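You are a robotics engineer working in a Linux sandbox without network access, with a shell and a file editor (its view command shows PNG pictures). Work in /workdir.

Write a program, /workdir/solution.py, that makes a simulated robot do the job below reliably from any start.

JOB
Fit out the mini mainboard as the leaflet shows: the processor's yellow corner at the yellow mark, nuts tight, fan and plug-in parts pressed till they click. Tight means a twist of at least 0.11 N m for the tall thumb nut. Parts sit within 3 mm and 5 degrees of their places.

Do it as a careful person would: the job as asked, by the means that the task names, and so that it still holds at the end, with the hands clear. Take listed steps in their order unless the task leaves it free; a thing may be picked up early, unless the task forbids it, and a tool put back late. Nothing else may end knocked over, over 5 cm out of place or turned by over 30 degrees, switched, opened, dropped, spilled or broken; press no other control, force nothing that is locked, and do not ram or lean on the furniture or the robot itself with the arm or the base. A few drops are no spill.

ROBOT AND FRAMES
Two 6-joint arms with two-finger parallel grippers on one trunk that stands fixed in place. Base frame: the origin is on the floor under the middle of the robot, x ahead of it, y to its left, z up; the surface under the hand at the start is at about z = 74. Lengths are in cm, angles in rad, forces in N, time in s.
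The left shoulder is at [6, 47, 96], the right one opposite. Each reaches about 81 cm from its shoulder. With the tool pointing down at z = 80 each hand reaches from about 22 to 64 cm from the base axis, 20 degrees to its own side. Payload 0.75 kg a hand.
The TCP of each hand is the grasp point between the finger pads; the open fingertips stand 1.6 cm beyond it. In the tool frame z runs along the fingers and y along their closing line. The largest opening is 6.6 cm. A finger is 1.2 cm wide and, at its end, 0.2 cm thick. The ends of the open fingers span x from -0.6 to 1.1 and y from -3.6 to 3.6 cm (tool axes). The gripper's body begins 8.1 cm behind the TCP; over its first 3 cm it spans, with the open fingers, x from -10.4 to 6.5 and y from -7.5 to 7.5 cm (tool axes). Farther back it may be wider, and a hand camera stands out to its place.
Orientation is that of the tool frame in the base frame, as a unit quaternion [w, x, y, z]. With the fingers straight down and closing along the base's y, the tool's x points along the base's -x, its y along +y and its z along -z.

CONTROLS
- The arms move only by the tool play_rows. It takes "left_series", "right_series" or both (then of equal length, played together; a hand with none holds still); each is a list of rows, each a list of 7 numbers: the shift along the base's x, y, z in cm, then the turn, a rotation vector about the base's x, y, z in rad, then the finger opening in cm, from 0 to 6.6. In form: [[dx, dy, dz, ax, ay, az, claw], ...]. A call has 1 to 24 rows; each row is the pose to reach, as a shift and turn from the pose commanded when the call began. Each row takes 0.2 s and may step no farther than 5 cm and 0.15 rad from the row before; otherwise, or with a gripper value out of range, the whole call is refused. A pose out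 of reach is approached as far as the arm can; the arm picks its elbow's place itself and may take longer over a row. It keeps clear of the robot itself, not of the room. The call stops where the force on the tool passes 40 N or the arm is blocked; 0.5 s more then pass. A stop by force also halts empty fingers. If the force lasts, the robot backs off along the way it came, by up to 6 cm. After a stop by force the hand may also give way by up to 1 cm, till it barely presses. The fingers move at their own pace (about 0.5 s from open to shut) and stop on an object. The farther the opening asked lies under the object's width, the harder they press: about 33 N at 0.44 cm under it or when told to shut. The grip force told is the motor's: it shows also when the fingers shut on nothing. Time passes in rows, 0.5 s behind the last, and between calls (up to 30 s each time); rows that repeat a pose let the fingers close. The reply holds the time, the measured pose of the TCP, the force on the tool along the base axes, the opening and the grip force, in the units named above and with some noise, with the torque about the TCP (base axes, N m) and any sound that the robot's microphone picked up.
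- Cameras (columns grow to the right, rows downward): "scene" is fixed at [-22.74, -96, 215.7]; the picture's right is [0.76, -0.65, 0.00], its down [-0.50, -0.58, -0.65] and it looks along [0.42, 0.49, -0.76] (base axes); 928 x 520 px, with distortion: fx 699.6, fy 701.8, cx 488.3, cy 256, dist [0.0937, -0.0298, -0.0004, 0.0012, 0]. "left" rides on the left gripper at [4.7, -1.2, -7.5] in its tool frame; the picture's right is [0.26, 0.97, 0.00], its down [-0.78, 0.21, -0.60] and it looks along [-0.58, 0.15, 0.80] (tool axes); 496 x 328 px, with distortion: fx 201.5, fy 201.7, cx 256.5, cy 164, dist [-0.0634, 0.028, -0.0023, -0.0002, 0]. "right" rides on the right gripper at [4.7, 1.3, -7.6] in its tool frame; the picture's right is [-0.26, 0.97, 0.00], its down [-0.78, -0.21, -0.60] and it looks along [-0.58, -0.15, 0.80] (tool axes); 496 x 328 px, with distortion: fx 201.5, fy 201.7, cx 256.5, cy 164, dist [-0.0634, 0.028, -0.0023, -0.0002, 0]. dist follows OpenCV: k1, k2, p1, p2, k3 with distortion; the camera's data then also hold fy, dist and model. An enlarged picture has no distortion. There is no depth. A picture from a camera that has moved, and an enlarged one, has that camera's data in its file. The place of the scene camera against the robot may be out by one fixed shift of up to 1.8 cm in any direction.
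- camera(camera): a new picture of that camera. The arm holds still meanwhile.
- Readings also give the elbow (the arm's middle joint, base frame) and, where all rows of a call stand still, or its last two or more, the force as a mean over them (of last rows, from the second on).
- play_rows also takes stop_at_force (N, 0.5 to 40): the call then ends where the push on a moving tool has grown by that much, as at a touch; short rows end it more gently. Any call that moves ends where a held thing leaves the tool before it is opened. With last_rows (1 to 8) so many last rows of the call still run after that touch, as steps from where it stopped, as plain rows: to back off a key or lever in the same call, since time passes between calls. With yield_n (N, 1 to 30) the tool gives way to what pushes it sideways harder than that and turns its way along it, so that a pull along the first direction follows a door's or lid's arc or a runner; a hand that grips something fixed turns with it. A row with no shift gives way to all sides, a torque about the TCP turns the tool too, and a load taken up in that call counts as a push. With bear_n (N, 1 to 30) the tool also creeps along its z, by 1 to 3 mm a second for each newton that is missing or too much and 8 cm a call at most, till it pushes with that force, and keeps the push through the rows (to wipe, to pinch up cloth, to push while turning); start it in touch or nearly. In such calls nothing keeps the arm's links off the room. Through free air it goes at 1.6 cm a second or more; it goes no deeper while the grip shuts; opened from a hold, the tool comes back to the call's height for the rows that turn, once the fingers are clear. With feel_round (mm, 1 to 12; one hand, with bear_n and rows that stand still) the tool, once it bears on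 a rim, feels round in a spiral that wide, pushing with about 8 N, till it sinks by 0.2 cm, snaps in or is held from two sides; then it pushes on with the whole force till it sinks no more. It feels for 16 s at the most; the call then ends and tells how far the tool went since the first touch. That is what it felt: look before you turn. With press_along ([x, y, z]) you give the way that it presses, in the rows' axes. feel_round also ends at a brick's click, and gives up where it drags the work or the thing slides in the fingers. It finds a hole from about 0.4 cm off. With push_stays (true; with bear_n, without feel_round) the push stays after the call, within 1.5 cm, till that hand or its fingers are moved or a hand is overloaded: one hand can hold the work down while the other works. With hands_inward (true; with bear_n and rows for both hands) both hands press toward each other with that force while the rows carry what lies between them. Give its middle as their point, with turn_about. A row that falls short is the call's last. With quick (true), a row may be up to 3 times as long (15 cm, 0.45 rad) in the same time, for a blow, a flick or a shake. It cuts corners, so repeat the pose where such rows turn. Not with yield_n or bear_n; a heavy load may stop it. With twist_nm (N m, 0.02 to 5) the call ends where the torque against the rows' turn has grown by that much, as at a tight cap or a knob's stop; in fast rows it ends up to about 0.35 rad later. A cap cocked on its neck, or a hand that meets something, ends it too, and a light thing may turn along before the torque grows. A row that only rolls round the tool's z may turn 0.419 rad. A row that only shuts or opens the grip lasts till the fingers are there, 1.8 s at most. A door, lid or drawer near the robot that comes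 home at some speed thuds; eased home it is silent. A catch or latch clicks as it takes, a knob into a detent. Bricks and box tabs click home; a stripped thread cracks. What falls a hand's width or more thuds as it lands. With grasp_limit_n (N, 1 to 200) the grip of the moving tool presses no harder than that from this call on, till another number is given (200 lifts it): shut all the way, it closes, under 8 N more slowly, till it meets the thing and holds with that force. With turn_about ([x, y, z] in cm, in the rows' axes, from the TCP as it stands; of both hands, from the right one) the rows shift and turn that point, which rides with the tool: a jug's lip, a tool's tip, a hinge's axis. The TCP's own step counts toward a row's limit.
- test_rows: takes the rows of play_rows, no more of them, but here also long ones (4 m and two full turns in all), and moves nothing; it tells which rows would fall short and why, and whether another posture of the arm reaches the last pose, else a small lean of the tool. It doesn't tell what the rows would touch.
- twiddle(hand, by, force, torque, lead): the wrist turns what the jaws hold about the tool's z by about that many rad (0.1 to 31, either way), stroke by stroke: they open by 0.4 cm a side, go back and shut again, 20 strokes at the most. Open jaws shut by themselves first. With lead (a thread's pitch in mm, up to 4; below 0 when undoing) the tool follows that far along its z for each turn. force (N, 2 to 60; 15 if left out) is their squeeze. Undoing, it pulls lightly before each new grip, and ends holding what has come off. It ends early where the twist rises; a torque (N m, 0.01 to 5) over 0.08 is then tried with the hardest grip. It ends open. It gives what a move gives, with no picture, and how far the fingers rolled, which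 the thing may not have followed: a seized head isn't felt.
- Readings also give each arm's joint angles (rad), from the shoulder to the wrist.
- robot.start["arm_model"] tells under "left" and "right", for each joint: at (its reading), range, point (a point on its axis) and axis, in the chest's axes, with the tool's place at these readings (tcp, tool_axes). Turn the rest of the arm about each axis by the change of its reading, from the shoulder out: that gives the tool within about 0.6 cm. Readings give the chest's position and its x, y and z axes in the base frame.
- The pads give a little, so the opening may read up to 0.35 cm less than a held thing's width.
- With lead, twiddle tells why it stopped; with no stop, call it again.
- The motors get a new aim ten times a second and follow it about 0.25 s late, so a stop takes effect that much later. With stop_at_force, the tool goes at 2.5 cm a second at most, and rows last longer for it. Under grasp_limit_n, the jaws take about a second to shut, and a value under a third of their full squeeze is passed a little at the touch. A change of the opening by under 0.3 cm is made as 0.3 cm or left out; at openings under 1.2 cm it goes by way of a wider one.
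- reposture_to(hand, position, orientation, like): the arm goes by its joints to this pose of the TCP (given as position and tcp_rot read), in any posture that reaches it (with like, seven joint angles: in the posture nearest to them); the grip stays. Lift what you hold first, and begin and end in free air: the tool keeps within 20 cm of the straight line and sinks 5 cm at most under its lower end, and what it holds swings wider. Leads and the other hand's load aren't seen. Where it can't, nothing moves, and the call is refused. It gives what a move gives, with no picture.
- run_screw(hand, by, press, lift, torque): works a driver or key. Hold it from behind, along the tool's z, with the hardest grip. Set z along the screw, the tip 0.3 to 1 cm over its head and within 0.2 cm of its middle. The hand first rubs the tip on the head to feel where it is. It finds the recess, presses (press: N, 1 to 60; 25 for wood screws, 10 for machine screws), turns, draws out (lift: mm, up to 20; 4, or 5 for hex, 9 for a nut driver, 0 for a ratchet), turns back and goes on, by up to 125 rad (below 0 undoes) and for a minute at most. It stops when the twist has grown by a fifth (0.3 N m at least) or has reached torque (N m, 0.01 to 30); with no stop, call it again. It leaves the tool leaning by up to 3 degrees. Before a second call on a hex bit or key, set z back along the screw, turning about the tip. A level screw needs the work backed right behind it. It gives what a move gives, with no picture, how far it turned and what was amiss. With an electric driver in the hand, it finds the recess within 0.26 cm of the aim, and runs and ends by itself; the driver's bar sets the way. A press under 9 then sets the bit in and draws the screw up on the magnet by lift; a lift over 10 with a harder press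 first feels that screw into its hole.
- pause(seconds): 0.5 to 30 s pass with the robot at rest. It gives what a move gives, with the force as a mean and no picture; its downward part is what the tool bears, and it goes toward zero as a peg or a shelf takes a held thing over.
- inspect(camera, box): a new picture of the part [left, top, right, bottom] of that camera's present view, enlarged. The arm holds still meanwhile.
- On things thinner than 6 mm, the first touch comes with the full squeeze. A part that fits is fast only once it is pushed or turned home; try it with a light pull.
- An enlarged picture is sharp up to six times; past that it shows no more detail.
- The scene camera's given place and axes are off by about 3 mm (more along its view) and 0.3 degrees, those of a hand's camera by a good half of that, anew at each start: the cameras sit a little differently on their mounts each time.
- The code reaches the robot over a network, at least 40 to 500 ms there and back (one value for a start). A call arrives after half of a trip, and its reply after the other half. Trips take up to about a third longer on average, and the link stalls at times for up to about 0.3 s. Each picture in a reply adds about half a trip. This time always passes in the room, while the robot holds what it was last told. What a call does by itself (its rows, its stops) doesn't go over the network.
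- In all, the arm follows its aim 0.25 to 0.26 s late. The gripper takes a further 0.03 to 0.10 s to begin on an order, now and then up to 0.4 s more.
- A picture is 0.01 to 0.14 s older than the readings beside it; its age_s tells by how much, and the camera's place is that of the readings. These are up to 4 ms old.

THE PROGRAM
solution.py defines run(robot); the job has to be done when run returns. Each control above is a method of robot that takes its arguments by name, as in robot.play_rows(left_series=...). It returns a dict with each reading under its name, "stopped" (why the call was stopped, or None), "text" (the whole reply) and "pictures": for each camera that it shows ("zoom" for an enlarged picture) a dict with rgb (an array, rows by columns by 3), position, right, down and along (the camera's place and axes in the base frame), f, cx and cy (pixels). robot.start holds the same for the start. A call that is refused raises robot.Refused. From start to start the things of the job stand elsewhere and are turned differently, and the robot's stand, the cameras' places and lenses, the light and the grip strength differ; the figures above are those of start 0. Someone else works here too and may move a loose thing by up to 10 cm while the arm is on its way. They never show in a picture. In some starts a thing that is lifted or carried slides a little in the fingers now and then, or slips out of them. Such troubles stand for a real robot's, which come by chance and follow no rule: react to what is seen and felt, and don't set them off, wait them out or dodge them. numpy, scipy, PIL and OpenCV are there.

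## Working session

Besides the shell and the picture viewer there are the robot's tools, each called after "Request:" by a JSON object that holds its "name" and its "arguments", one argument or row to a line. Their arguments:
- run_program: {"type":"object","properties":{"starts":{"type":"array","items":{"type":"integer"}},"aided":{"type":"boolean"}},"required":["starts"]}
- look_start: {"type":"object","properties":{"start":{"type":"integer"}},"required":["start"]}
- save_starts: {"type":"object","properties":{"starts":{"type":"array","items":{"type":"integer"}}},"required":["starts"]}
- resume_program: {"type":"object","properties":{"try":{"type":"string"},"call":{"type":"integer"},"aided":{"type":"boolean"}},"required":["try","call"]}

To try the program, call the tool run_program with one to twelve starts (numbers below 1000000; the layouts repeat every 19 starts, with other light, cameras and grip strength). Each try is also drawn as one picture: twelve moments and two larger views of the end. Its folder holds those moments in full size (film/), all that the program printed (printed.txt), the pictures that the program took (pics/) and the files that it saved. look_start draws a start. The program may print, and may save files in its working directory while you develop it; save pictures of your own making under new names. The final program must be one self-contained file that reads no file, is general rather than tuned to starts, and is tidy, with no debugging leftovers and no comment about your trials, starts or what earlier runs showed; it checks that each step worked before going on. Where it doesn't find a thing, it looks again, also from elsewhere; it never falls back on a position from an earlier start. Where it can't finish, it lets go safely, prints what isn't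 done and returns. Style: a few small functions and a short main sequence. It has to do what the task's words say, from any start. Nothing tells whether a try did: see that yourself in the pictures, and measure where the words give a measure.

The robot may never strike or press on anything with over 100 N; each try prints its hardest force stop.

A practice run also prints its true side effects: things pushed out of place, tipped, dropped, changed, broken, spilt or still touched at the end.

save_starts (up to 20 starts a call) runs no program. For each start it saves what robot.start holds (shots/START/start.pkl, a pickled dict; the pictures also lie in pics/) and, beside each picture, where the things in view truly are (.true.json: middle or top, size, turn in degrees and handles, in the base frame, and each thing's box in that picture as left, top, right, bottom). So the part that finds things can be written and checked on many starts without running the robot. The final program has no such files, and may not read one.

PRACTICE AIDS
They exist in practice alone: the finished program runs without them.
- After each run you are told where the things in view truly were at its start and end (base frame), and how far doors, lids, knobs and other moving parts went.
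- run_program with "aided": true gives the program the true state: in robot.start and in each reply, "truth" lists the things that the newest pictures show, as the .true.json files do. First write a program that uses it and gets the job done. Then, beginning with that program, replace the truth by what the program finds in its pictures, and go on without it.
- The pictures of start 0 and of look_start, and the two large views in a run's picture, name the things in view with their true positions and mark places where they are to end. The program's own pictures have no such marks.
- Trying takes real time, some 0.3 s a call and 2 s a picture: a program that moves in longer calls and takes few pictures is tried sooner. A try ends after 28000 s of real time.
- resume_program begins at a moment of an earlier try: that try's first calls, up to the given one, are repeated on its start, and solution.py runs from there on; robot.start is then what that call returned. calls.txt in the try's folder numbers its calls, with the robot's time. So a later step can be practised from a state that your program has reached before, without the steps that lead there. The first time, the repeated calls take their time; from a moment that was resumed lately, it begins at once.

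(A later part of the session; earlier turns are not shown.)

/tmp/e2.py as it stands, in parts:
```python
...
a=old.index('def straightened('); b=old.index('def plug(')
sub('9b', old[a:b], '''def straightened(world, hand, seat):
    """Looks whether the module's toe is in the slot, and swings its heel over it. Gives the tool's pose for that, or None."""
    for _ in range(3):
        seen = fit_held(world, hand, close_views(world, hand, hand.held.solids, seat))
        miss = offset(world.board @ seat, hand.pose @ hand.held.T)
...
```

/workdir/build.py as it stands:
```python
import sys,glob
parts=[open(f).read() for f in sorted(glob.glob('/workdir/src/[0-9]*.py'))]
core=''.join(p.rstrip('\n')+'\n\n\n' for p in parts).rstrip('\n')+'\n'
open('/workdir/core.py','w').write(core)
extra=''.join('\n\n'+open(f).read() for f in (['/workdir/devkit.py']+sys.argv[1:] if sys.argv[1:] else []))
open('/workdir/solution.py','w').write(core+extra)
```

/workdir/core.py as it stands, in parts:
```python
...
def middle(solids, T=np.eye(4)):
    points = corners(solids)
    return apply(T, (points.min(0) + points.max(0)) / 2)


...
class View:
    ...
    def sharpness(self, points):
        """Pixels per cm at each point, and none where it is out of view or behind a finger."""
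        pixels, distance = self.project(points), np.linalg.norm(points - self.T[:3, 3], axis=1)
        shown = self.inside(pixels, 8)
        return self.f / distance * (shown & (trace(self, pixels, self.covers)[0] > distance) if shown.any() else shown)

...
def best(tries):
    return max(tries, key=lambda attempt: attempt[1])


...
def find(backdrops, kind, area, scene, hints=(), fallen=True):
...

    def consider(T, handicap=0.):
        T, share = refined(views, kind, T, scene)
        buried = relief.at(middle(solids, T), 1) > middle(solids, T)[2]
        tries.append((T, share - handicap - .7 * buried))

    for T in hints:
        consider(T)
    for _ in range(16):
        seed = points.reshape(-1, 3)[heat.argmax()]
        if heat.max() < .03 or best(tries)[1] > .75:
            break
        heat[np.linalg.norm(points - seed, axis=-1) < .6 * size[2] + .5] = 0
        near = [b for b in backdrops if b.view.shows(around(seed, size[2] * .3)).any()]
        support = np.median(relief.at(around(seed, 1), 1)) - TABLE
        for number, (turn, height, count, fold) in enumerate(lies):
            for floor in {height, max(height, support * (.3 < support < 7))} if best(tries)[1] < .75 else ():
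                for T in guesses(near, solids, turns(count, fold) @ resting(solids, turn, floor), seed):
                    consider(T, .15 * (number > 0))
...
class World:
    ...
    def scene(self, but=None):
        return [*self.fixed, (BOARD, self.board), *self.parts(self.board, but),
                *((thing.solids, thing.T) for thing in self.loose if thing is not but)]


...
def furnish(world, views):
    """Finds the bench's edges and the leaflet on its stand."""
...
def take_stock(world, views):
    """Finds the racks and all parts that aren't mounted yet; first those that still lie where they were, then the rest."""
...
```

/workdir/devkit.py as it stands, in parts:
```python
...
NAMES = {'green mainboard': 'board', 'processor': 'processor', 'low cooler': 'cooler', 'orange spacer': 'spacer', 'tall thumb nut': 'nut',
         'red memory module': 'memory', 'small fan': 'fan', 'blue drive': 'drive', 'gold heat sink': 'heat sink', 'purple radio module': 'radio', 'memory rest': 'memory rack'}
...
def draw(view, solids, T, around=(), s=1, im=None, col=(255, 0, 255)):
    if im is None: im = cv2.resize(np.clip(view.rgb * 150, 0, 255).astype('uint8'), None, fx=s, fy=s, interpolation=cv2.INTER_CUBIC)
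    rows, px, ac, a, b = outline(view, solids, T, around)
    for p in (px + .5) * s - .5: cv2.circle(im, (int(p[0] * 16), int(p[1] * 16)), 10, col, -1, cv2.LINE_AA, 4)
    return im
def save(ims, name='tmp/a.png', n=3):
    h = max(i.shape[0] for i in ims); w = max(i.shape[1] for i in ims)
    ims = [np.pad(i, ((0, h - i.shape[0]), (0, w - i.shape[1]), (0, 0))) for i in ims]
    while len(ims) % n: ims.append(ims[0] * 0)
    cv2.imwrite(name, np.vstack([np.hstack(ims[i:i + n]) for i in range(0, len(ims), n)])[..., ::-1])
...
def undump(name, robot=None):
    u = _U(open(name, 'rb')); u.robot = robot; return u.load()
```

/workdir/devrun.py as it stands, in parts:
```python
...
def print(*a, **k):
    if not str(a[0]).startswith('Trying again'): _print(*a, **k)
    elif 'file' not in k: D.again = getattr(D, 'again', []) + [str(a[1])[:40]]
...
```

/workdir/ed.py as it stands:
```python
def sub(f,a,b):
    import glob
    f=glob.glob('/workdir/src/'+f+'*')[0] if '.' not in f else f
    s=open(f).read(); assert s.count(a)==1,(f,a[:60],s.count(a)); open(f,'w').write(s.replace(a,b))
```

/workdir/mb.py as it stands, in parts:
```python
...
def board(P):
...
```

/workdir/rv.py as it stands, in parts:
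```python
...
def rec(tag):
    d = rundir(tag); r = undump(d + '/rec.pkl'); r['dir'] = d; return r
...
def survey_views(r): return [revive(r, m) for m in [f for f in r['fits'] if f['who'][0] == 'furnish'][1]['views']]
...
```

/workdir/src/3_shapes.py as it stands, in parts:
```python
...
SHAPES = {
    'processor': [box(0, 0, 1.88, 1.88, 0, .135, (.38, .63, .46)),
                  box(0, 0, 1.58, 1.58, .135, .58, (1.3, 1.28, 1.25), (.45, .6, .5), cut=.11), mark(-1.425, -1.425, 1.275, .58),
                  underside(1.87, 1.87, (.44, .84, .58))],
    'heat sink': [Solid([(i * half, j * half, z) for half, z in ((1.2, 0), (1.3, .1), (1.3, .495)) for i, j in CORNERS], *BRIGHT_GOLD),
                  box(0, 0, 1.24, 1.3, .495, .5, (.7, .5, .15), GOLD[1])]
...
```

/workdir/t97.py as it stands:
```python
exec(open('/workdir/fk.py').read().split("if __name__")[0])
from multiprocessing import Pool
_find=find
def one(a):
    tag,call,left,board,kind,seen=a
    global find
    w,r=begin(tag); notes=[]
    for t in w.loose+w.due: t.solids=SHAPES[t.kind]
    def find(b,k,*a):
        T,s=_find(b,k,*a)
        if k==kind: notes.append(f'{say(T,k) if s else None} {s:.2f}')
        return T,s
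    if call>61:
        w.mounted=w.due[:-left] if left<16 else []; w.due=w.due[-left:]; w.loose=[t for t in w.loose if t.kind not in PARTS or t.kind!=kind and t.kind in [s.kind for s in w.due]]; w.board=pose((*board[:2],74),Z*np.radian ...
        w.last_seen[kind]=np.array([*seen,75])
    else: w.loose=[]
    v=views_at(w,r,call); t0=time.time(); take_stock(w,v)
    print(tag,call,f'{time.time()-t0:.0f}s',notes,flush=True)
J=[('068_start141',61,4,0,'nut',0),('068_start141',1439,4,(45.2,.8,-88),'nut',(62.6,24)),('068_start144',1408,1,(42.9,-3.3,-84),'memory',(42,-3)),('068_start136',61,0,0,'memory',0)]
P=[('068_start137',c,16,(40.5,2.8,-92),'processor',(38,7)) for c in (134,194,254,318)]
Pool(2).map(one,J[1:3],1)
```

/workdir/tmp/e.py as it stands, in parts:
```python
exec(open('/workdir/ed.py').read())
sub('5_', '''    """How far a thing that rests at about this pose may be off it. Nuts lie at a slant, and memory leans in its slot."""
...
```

```bash
cd /workdir; diff -r src src_069; ls -la solution.py core.py; cmp solution.py core.py; ls runs | tail -3; cat src/9b_seat.py
```

```text
diff -r src/3_shapes.py src_069/3_shapes.py
17,20d16
< def underside(half_x, half_y, colour):
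<     return box(0, 0, half_x, half_y, -.005, 0, colour)
< 
< 
77c73
<                   underside(1.87, 1.87, (.44, .84, .58))],
---
>                   box(0, 0, 1.87, 1.87, -.005, 0, (.44, .84, .58))],
80,81c76
<     + [box(x, 0, .06, 1.3, .495, 1.69, *GOLD if abs(x) < 1 else BRIGHT_GOLD) for x in np.linspace(-1.24, 1.24, 9)]
<     + [underside(1.19, 1.19, (1.08, .85, .3))],
---
>     + [box(x, 0, .06, 1.3, .495, 1.69, *GOLD if abs(x) < 1 else BRIGHT_GOLD) for x in np.linspace(-1.24, 1.24, 9)],
84c79
<     + [box(0, y, 3.76, .06, .695, 1.2, *BLUE) for y in np.linspace(-1.04, 1.04, 7)] + [underside(3.98, 1.08, (.37, .6, .46))],
---
>     + [box(0, y, 3.76, .06, .695, 1.2, *BLUE) for y in np.linspace(-1.04, 1.04, 7)],
-rw-r--r-- 1 agent agent 99229 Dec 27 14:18 core.py
-rw-r--r-- 1 agent agent 99229 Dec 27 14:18 solution.py
070_start5
070_start8
070_start9
def close_views(world, hand, solids, seat):
    """Close views of a part, held or on its seat, from both hands. They are set by the board, in the working hand's frame."""
    watcher, wide = world.other(hand), follow_board(world, hand)
    frame = corners(hidden(solids, .4), world.board @ seat)
    if hand.held:
        frame = np.vstack([frame, corners(hidden(solids, .3), hand.pose @ hand.held.T)])
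    own, side = sight(world, hand, hand, frame), sight(world, watcher, hand, apply(world.watched @ inv(world.board), frame))
    board, share = register(world, hand, [sight(world, hand, hand, corners(BOARD[:1], world.board)), own], world.board, .12)
    world.board = board if share > .45 else world.board
    side.T = world.board @ inv(register(world, watcher, [wide, side], world.watched, .12)[0]) @ side.T
    for view in (own, side) if hand.held else ():
        view.covers.pop()
    return [own, side]


def misplacement(solids, seat, T):
    """How far a part's foot stands aside of its seat, and how far above or below their places its corners are at most."""
    points = corners(solids)
    d = apply(inv(seat) @ T, points) - points
    return np.linalg.norm(d[points[:, 2] < .01, :2], axis=1).max(), np.abs(d[:, 2]).max()


def inspect(world, hand, step, height):
    """Measures how high a part stands over its seat. One that is off its seat counts as loose again."""
    views, seat = close_views(world, hand, step.solids, step.T), world.board @ step.T
    T, share = fit(step.solids, shifted(seat, Z * height), np.array([.1, .1, .15, .03, .03, .02]), views,
                   [(BENCH[0], world.board), *world.scene(step)], 5)
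    aside, lift = misplacement(step.solids, seat, T)
    wrong_way = step.kind == 'processor' and yellowness(views, T) < .1
    amiss = share < .3 or aside > .25 or lift > PARTS[step.kind].rest + .09 or wrong_way
    if (share > .5 and aside > .45 and step.kind != 'nut') if step.fast else amiss:
        world.mounted.remove(step)
        step.fast = False
        world.loose.append(Thing(step.kind, T))
        raise Setback(f"the {step.kind} doesn't sit on its seat")
    return (inv(seat) @ T)[2, 3]


def outward(hand, T):
    return spin(Z, hand.bearing(T[:3, 3] - WRIST * T[:3, 2])) @ X


def peck(hand, goal, part, short, toe=np.eye(4)):
    """Lines the held part's toe up over its goal, by the joints that swing it sideways, and dips it with the others.

    It comes down `short` of the goal, since the soft arm slides outward on what it meets. Gives the miss."""
    T, still = goal @ inv(hand.held.T), [0, 3, 5]
    goal, held, out = goal @ toe, hand.held.T @ toe, outward(hand, T)
    across, reach = np.cross(Z, out), min(np.abs(corners(hand.held.solids)[:, :2]).max(), 3) * (part.fold < 24)
    start, end = (hand.joints(shifted(T, Z * (part.rim + up) - out * (short + up / 4.5))) for up in (.45, 0))
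    start[still] = end[still]
    above, bias = hand.true(start), np.zeros(2)
    if np.abs(hand.settle(above, .15)).max() > .5:
        raise Setback(f"the {hand.held.kind} didn't get to its place over the seat")
    for again in range(8):
        end[still] = hand.q[still]
        landing = hand.true(end) @ held
        miss = np.array([across @ (landing - goal)[:3, 3], offset(goal, landing)[5]])
        if np.hypot(*miss * (1, reach)) < .035:
            break
        bias -= .4 * miss * bool(again)
        aim = goal @ pose(turn=Z * bias[1]) @ inv(goal) @ shifted(above, across * bias[0])
        hand.play([hand.joints(shifted(aim, (across + Z) * back)) for back in (.6, .6, .48, .36, .24, .12, 0)])
    start[still] = end[still] = hand.q[still]
    hand.play(list(np.linspace(start, end + (end - start) * (part.rim - part.inside + .2) / .45, 5)[1:]))
    return (hand.pose @ held - goal)[:3, 3]


def press(hand, forces, T):
    """Pushes straight down on the spot of pose T, harder and harder, till something clicks or gives way. Tells if it clicked."""
    hand.heard, height = False, hand.pose[2, 3]
    for force in forces:
        if not hand.heard and hand.pose[2, 3] > height - .7:
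            hand.push(-Z * force, shifted(T, Z * (hand.pose - T)[2, 3]))
    return hand.heard


def fingertips(hand):
    """Where the fingertips lie on the held part."""
    return apply(inv(hand.held.T) @ FINGERS, Z * TIP)


def tuck(hand, goal, short):
    """Sets one end of a memory module, its toe, into the slot and slides it up to the slot's end. Tells if it seems in.

    The toe is the end nearer to the grip, or else the far one, unless the arm is nearly stretched."""
    along, part, far = fingertips(hand)[1], PARTS['memory'], goal[:3, 1] @ outward(hand, goal @ inv(hand.held.T))
    way = np.sign(along if abs(along) > .5 else far * (hand.q[2] - .62))
    toe, slant = pose(Y * way * 6.65), pose(turn=-X * way * .055)
    miss = peck(hand, goal @ toe @ pose(-Y * way * .45) @ slant @ inv(toe), part, short, toe)
    if miss[2] > .1:
        hand.rub(-4.5 * goal[:3, 0] * np.sign(miss @ goal[:3, 0]))
    if ((hand.pose @ hand.held.T - goal) @ toe)[2, 3] > part.inside:
        return False
    hand.go(goal @ toe @ pose((0, way * .15, .1)) @ slant @ inv(hand.held.T @ toe), .12)
    hand.push(4 * way * goal[:3, 1] - 6 * Z)
    hand.push(-7 * Z)
    return True


def held_off(world, hand, seat):
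    """Looks how far the held part is aside of its seat and above it."""
    seen = fit_held(world, hand, close_views(world, hand, hand.held.solids, seat))
    return misplacement(hand.held.solids, world.board @ seat, hand.pose @ hand.held.T) if seen else (np.inf, np.inf)


def sunk_in(world, hand, seat, part):
    """Takes a part that seems to have entered farther in, and tells whether it truly is in."""
    if part.free:
        hand.wanted = hand.q
        hand.go(shifted(world.board @ seat @ inv(hand.held.T), Z * part.free), .3)
        miss = (hand.pose @ hand.held.T - world.board @ seat)[:3, 3]
        return miss[2] < (part.free + part.inside) / 2 and np.hypot(*miss[:2]) < .5
    hand.push(-Z * (10 if part.clicks else 5))
    hand.push(-Z * 3)
    aside, lift = held_off(world, hand, seat)
    return aside < .16 and lift < part.inside + .03


def line_up(world, hand, seat, height, carried):
    """Holds the part over its seat and measures how it lies in the fingers, once more if that has changed much."""
    for _ in range(3):
        before = hand.held.T
        hand.go(shifted(world.board @ seat @ inv(before), Z * height), 1)
        seen = fit_held(world, hand, close_views(world, hand, hand.held.solids, seat), carried)
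        if seen and np.linalg.norm((hand.held.T - before)[:3, 3]) < .5:
            return
        carried = True
    raise Setback(f"it isn't clear how the {hand.held.kind} lies in the fingers")


def tries_at(world, hand, step, seat, count, looks):
    """Brings the held part over its seat. Gives goals and shortfalls for pecks, spread ever wider, with a new look at times."""
    rim = PARTS[step.kind].rim
    approach(world, hand, shifted(world.board @ seat @ inv(hand.held.T), Z * (rim + 6)))
    for attempt in range(count):
        if attempt % looks == 0:
            line_up(world, hand, seat, rim + 1.1, attempt == 0)
        else:
            follow_board(world, hand)
        spread = CHANCE.normal(size=3) * np.minimum(attempt * np.array([.01, .01, .02]), .05)
        yield shifted(world.board @ seat, spread * (1, 1, 0)), .07 + spread[2]
    raise Setback(f"the {step.kind} didn't go in")


def insert(world, hand, step, seat):
    """Feels the held part into its seat and lets it go there."""
    part = PARTS[step.kind]
    for goal, short in tries_at(world, hand, step, seat, 12, 3):
        hand.heard = False
        if peck(hand, goal, part, short)[2] < part.inside + .05 * (not part.free) and sunk_in(world, hand, seat, part):
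            let_go(hand)
            world.mounted.append(step)
            step.fast = hand.heard
            return inspect(world, hand, step, part.rest / 2)


def stands(world, hand, seat):
    """Eases the grip on a memory module and tells whether it stands in its slot by itself. If not, it is gripped again."""
    thing = hand.held
    for opening in (0, 1.05):
        T = hand.pose @ thing.T
        hand.grip(opening)
        thing.T = inv(hand.pose) @ T
        aside, _ = held_off(world, hand, seat)
        miss = offset(world.board @ seat, hand.pose @ thing.T)
        if aside > .2 or miss[2] > .48 or abs(miss[4]) > .05:
            hand.grip(0)
            return False
    return True


def straightened(world, hand, seat):
    """Looks whether the module's toe is in the slot, and swings its heel over it. Gives the tool's pose for that, or None."""
    for _ in range(3):
        seen = fit_held(world, hand, close_views(world, hand, hand.held.solids, seat))
        miss = offset(world.board @ seat, hand.pose @ hand.held.T)
        toe, heel = sorted((miss[:3] + np.cross(miss[3:], Y * end) for end in (-6.65, 6.65)), key=lambda end: end[2])
        if not seen or abs(toe[0]) > .22 or abs(toe[1]) > .3:
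            break
        T = nudged(world.board @ seat, miss * (0, 1, 1, 1, 0, 0)) @ inv(hand.held.T)
        if toe[2] + abs(heel[0]) < .42:
            return T
        hand.push(-8 * Z, T)


def plug(world, hand, step, seat):
    """Presses a memory module into its slot till it clicks. One that is held too badly for that is left in it, to be taken anew."""
    for goal, short in tries_at(world, hand, step, seat, 8, 1):
        T = straightened(world, hand, seat) if tuck(hand, goal, short) else None
        if T is None:
            continue
        if press(hand, (12, 17, 21, 25), T):
            let_go(hand, 4)
            world.mounted.append(step)
            return inspect(world, hand, step, 0)
        hand.push(-5 * Z)
        _, along, depth = fingertips(hand)
        if (abs(along) > 1.5 or depth < 1.1) and stands(world, hand, seat):
            return world.loose.append(let_go(hand, 0))


def click_in(world, step):
    """Presses on a part with the fingertips till it clicks."""
    hand, tool = best_press(world, step)
    aside = CHANCE.normal(size=3) * np.ptp(corners(step.solids), axis=0) * (.05, .05, 0) * bool(world.setbacks)
    approach(world, hand, shifted(world.board @ step.T @ tool, Z * 2.5))
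    hand.grip(0)
    T = world.board @ step.T @ shifted(tool, aside)
    hand.settle(shifted(T, Z * (PARTS[step.kind].rest + .5)), .08)
    hand.heard = False
    hand.go(T, .25)
    clicked = hand.heard or press(hand, (10, 17, 22, 26, 30, 33), T)
    step.fast |= clicked
    hand.push(0 * Z)
    hand.go(shifted(T, Z * 3.5))
    hand.grip(4)
    if inspect(world, hand, step, 0) > (.2 if clicked else .1 if step.fast else .05):
        raise Setback(f"the {step.kind} didn't click")


def stroke(hand, poses, squeeze):
    """Grips the nut, turns it through the poses, lets go and turns back. Gives the twist at the end of the turn."""
    path, slack = list(hand.joints(poses)), .2 if squeeze == FULL_SQUEEZE else .3
    if np.linalg.norm(hand.pose[:3, 3] - poses[0, :3, 3]) > slack and np.abs(hand.settle(poses[0], slack * .65)).max() > .35:
        raise Setback("the fingers didn't get to the nut")
    hand.grip(0, squeeze)
    if hand.width < 1.6:
        raise Setback("the nut wasn't gripped")
    hand.play([*path[1:-1:2], path[-1]], quick=True)
    twist = abs(hand.reply[hand.side + '_torque'][2])
    hand.grip(NUT_OPENING)
    hand.play([*path[-2:0:-2], path[0]], quick=True)
    return twist


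def screw(world, hand, step, tools, height, turn, squeeze):
    """Turns a nut by so many rad, stroke by stroke. Gives the last twist and the nut's height as it is seen afterwards."""
    tools = tools[:17] if squeeze == FULL_SQUEEZE else tools
    sweep = (len(tools) - 1) * 2 * np.pi / 48
    hand.settle(shifted(world.board @ step.T @ tools[0], Z * (height + 1.4)), .15)
    for count in range(int(np.ceil(turn / sweep))):
        if count % (1 if squeeze == FULL_SQUEEZE else 4) == 0 < count:
            follow_board(world, hand)
        height = max(height - sweep * PITCH / 2 / np.pi, 0)
        twist = stroke(hand, shifted(world.board @ step.T @ tools, Z * height), squeeze)
        step.fast = True
    hand.go(shifted(world.board @ step.T @ tools[0], Z * 3))
    return twist, max(inspect(world, hand, step, height), 0)


def tighten(world, step):
    """Runs a nut down with a light grip, which can't drag the board. Then turns it with the hardest one till the fingers slide."""
    hand, tools = best_stroke(world, step)
    approach(world, hand, shifted(world.board @ step.T @ tools[0], Z * 3))
    hand.grip(NUT_OPENING)
    height, squeeze, spare = max(inspect(world, hand, step, .3), 0), LIGHT_SQUEEZE, 0
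    for _ in range(9):
        due, before = height / PITCH * 2 * np.pi, height
        if height < .07:
            squeeze = FULL_SQUEEZE
        turn = min(due + 4, 22)
        twist, height = screw(world, hand, step, tools, height, turn, squeeze)
        if squeeze == FULL_SQUEEZE:
            spare = max(spare + turn - due * (not spare), 0)
            if height < .12 and spare > (3 if twist > .125 else 11):
                return
        elif turn > due or before - height < .06:
            squeeze = FULL_SQUEEZE
    raise Setback("the nut didn't go down")
```

```bash
cd /workdir; cat > t101.py <<'E'
exec(open('/workdir/rv.py').read().split("if __name__")[0])
r=rec('063_start116'); cks=sorted(int(f.split('ck')[-1][:-4]) for f in glob.glob(r['dir']+'/ck*.pkl'))
world=undump(f"{r['dir']}/ck{cks[1]}.pkl"); after=undump(f"{r['dir']}/ck{cks[2]}.pkl"); views=survey_views(r); furnish(world,views)
_find=find
def find(b,k,*a):
    T,sh=_find(b,k,*a)
    if k in('nut','peg rack'): print(k,middle(SHAPES[k],T).round(1),T[2,2].round(2),round(sh,2))
    return T,sh
take_stock(world,views)
print('then',[middle(t.solids,t.T).round(1).tolist() for t in after.loose if t.kind=='nut'])
print({tuple(x['centre']) for l in r['log'] if l[0]<cks[1]+55 for x in l[3].get('truth',[]) if NAMES.get(x['name'])=='nut'})
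E
timeout 200 python3 t101.py
```

```text
peg rack [ 61.3 -14.4  74.9] 1.0 0.84
nut [ 61.3 -12.   76.4] 1.0 0.98
nut [ 57.1 -32.7  75. ] 0.01 0.96
nut [ 55.5 -16.9  74.9] 0.0 0.9
nut [52.2 25.3 75.5] -0.22 0.79
then [[61.3, -12.0, 76.4], [57.1, -32.7, 75.0], [55.6, -16.8, 74.8], [58.9, -7.2, 74.8]]
{(55.4, -16.9, 75.0), (61.2, -12.1, 76.4), (59.2, -7.9, 75.3), (56.9, -32.7, 75.0)}
```

```bash
cd /workdir; cat > t101.py <<'E'
exec(open('/workdir/rv.py').read().split("if __name__")[0])
r=rec('063_start116'); cks=sorted(int(f.split('ck')[-1][:-4]) for f in glob.glob(r['dir']+'/ck*.pkl'))
world=undump(f"{r['dir']}/ck{cks[1]}.pkl"); views=survey_views(r); furnish(world,views)
_refined=refined; _guesses=guesses; seeds=[]
def guesses(b,s,rests,seed):
    if s is SHAPES['nut'] and (not seeds or (seeds[-1]!=seed).any()): seeds.append(seed); print('seed',seed.round(1))
    return _guesses(b,s,rests,seed)
def refined(v,k,T,sc):
    T,sh=_refined(v,k,T,sc)
    if k=='nut' and sh>.6: print('   ',middle(SHAPES[k],T).round(1),T[2,2].round(2),round(sh,2))
    return T,sh
take_stock(world,views)
print([(t.kind,middle(t.solids,t.T).round(0).tolist()) for t in world.loose if t.T[1,3]>10], world.board[:2,3])
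t=world.loose[-1]; c=middle(t.solids,t.T)[None]
vs=sorted(views,key=lambda v:-v.sharpness(c)[0])[:4]
save([draw(v,t.solids,t.T,world.scene(t),1.3) for v in vs],'tmp/a.png',2)
E
timeout 300 python3 t101.py
```

```text
    [ 61.3 -12.   76.4] 1.0 0.98
    [ 61.3 -12.   76.4] 1.0 0.98
seed [ 56.8 -33.3  75. ]
    [ 57.1 -32.8  74.9] 0.01 0.93
    [ 57.1 -32.7  75. ] 0.01 0.96
    [ 56.7 -32.7  75. ] -0.17 0.7
    [ 61.3 -12.   76.4] 1.0 0.98
seed [ 54.8 -17.7  75. ]
    [ 54.8 -17.9  75.2] -0.74 0.85
    [ 55.5 -16.9  74.9] 0.0 0.9
    [ 55.  -17.1  75.1] -0.16 0.69
    [ 61.3 -12.   76.4] 1.0 0.98
seed [58.  -7.7 75. ]
    [59.  -8.3 75.1] -0.07 0.6
    [58.  -7.8 75.8] -0.86 0.74
seed [80.4 30.3 75. ]
seed [76.8 29.5 75. ]
seed [73.2 29.1 75. ]
seed [70.4 29.1 75. ]
seed [ 80.  -14.5  75. ]
seed [ 74.4 -14.5  75. ]
seed [68.  28.7 76.4]
seed [ 71.6 -14.5  75. ]
seed [50.  25.9 75. ]
    [52.2 25.3 75.5] -0.22 0.79
[('fan', [52.0, 34.0, 75.0]), ('cooler', [53.0, 22.0, 75.0]), ('stand', [43.0, 26.0, 75.0]), ('processor', [43.0, 26.0, 76.0]), ('heat sink', [44.0, 20.0, 75.0]), ('spacer', [45.0, 32.0, 75.0]), ('spacer', [43.0, 42.0, 75.0]), ('spacer', [66.0, 36.0, 75.0]), ('nut', [52.0, 25.0, 75.0])] [52.65  6.13]
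```

View /workdir/tmp/a.png

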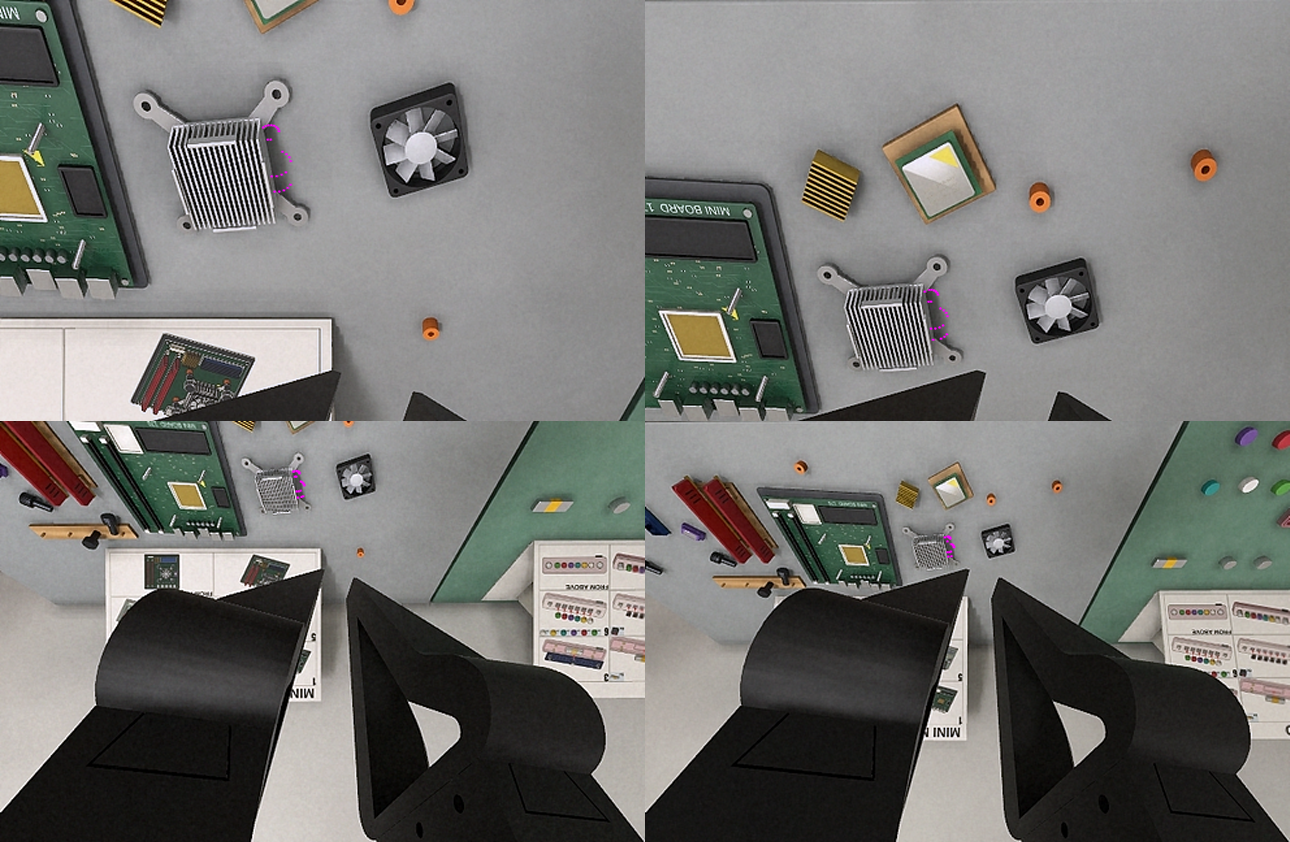

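```bash
cd /workdir; python3 - <<'E'
exec(open('/workdir/ed.py').read())
sub('5_', """    for _ in range(16):
        seed = points.reshape(-1, 3)[heat.argmax()]
        if heat.max() < .03 or best(tries)[1] > .75:""", """    for enough in [.75] * 6 + [.5] * 10:
        seed = points.reshape(-1, 3)[heat.argmax()]
        if heat.max() < .03 or best(tries)[1] > enough:""")
E
python3 build.py; sed -i 's/^Pool(2).map(one,J\[1:3\],1)/Pool(2).map(one,[J[1],P[0],J[0],P[1],J[2],J[3]],1)/' t97.py; time timeout 420 python3 t97.py
```

```text
068_start141 1439 18s ['[54.9, -26.4, 76.2] y1 t17 0.70']
068_start137 134 26s ['[39.0, 4.3, 75.8] y-109 t180 0.70']
068_start137 194 34s ['[39.0, 4.3, 75.8] y163 t180 0.67', '[39.0, 4.3, 75.8] y-109 t180 0.68']
068_start144 1408 6s ['[37.8, -18.6, 76.2] y79 t1 0.80']
068_start141 61 67s ['[40.9, -23.7, 74.9] y142 t91 0.85', '[62.6, -36.4, 74.9] y-170 t91 0.89', '[52.0, -16.5, 74.9] y79 t89 0.91', '[55.0, -26.9, 75.0] y78 t89 0.93']
068_start136 61 28s ['[33.4, -20.4, 76.2] y93 t1 0.90', '[33.1, -16.2, 76.2] y93 t0 0.79']
real	1m56.210s
user	3m44.276s
sys	0m0.652s
```

```bash
cd /workdir; rm -rf src_071; cp -r src src_071; cp solution.py final_B.py; python3 -c "import ast;ast.parse(open('solution.py').read())"; grep -n -i -E "truth|open\(|pickle|debug|start [0-9]|trial|imwrite" solution.py; head -20 solution.py; wc solution.py
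```

```text
"""Fits out the mini mainboard: finds the parts with the hand cameras, seats them in the leaflet's order and checks each."""
from collections import namedtuple

import cv2
import numpy as np
from scipy.optimize import least_squares
from scipy.spatial import ConvexHull
from scipy.spatial.transform import Rotation

X, Y, Z = np.eye(3)
CHANCE = np.random.default_rng(0)


class Setback(Exception):
    """A step went wrong, and may be tried again after a new look."""


def unit(v):
    return v / (np.linalg.norm(v, axis=-1, keepdims=True) + 1e-12)

 1962 13378 99249 solution.py
```

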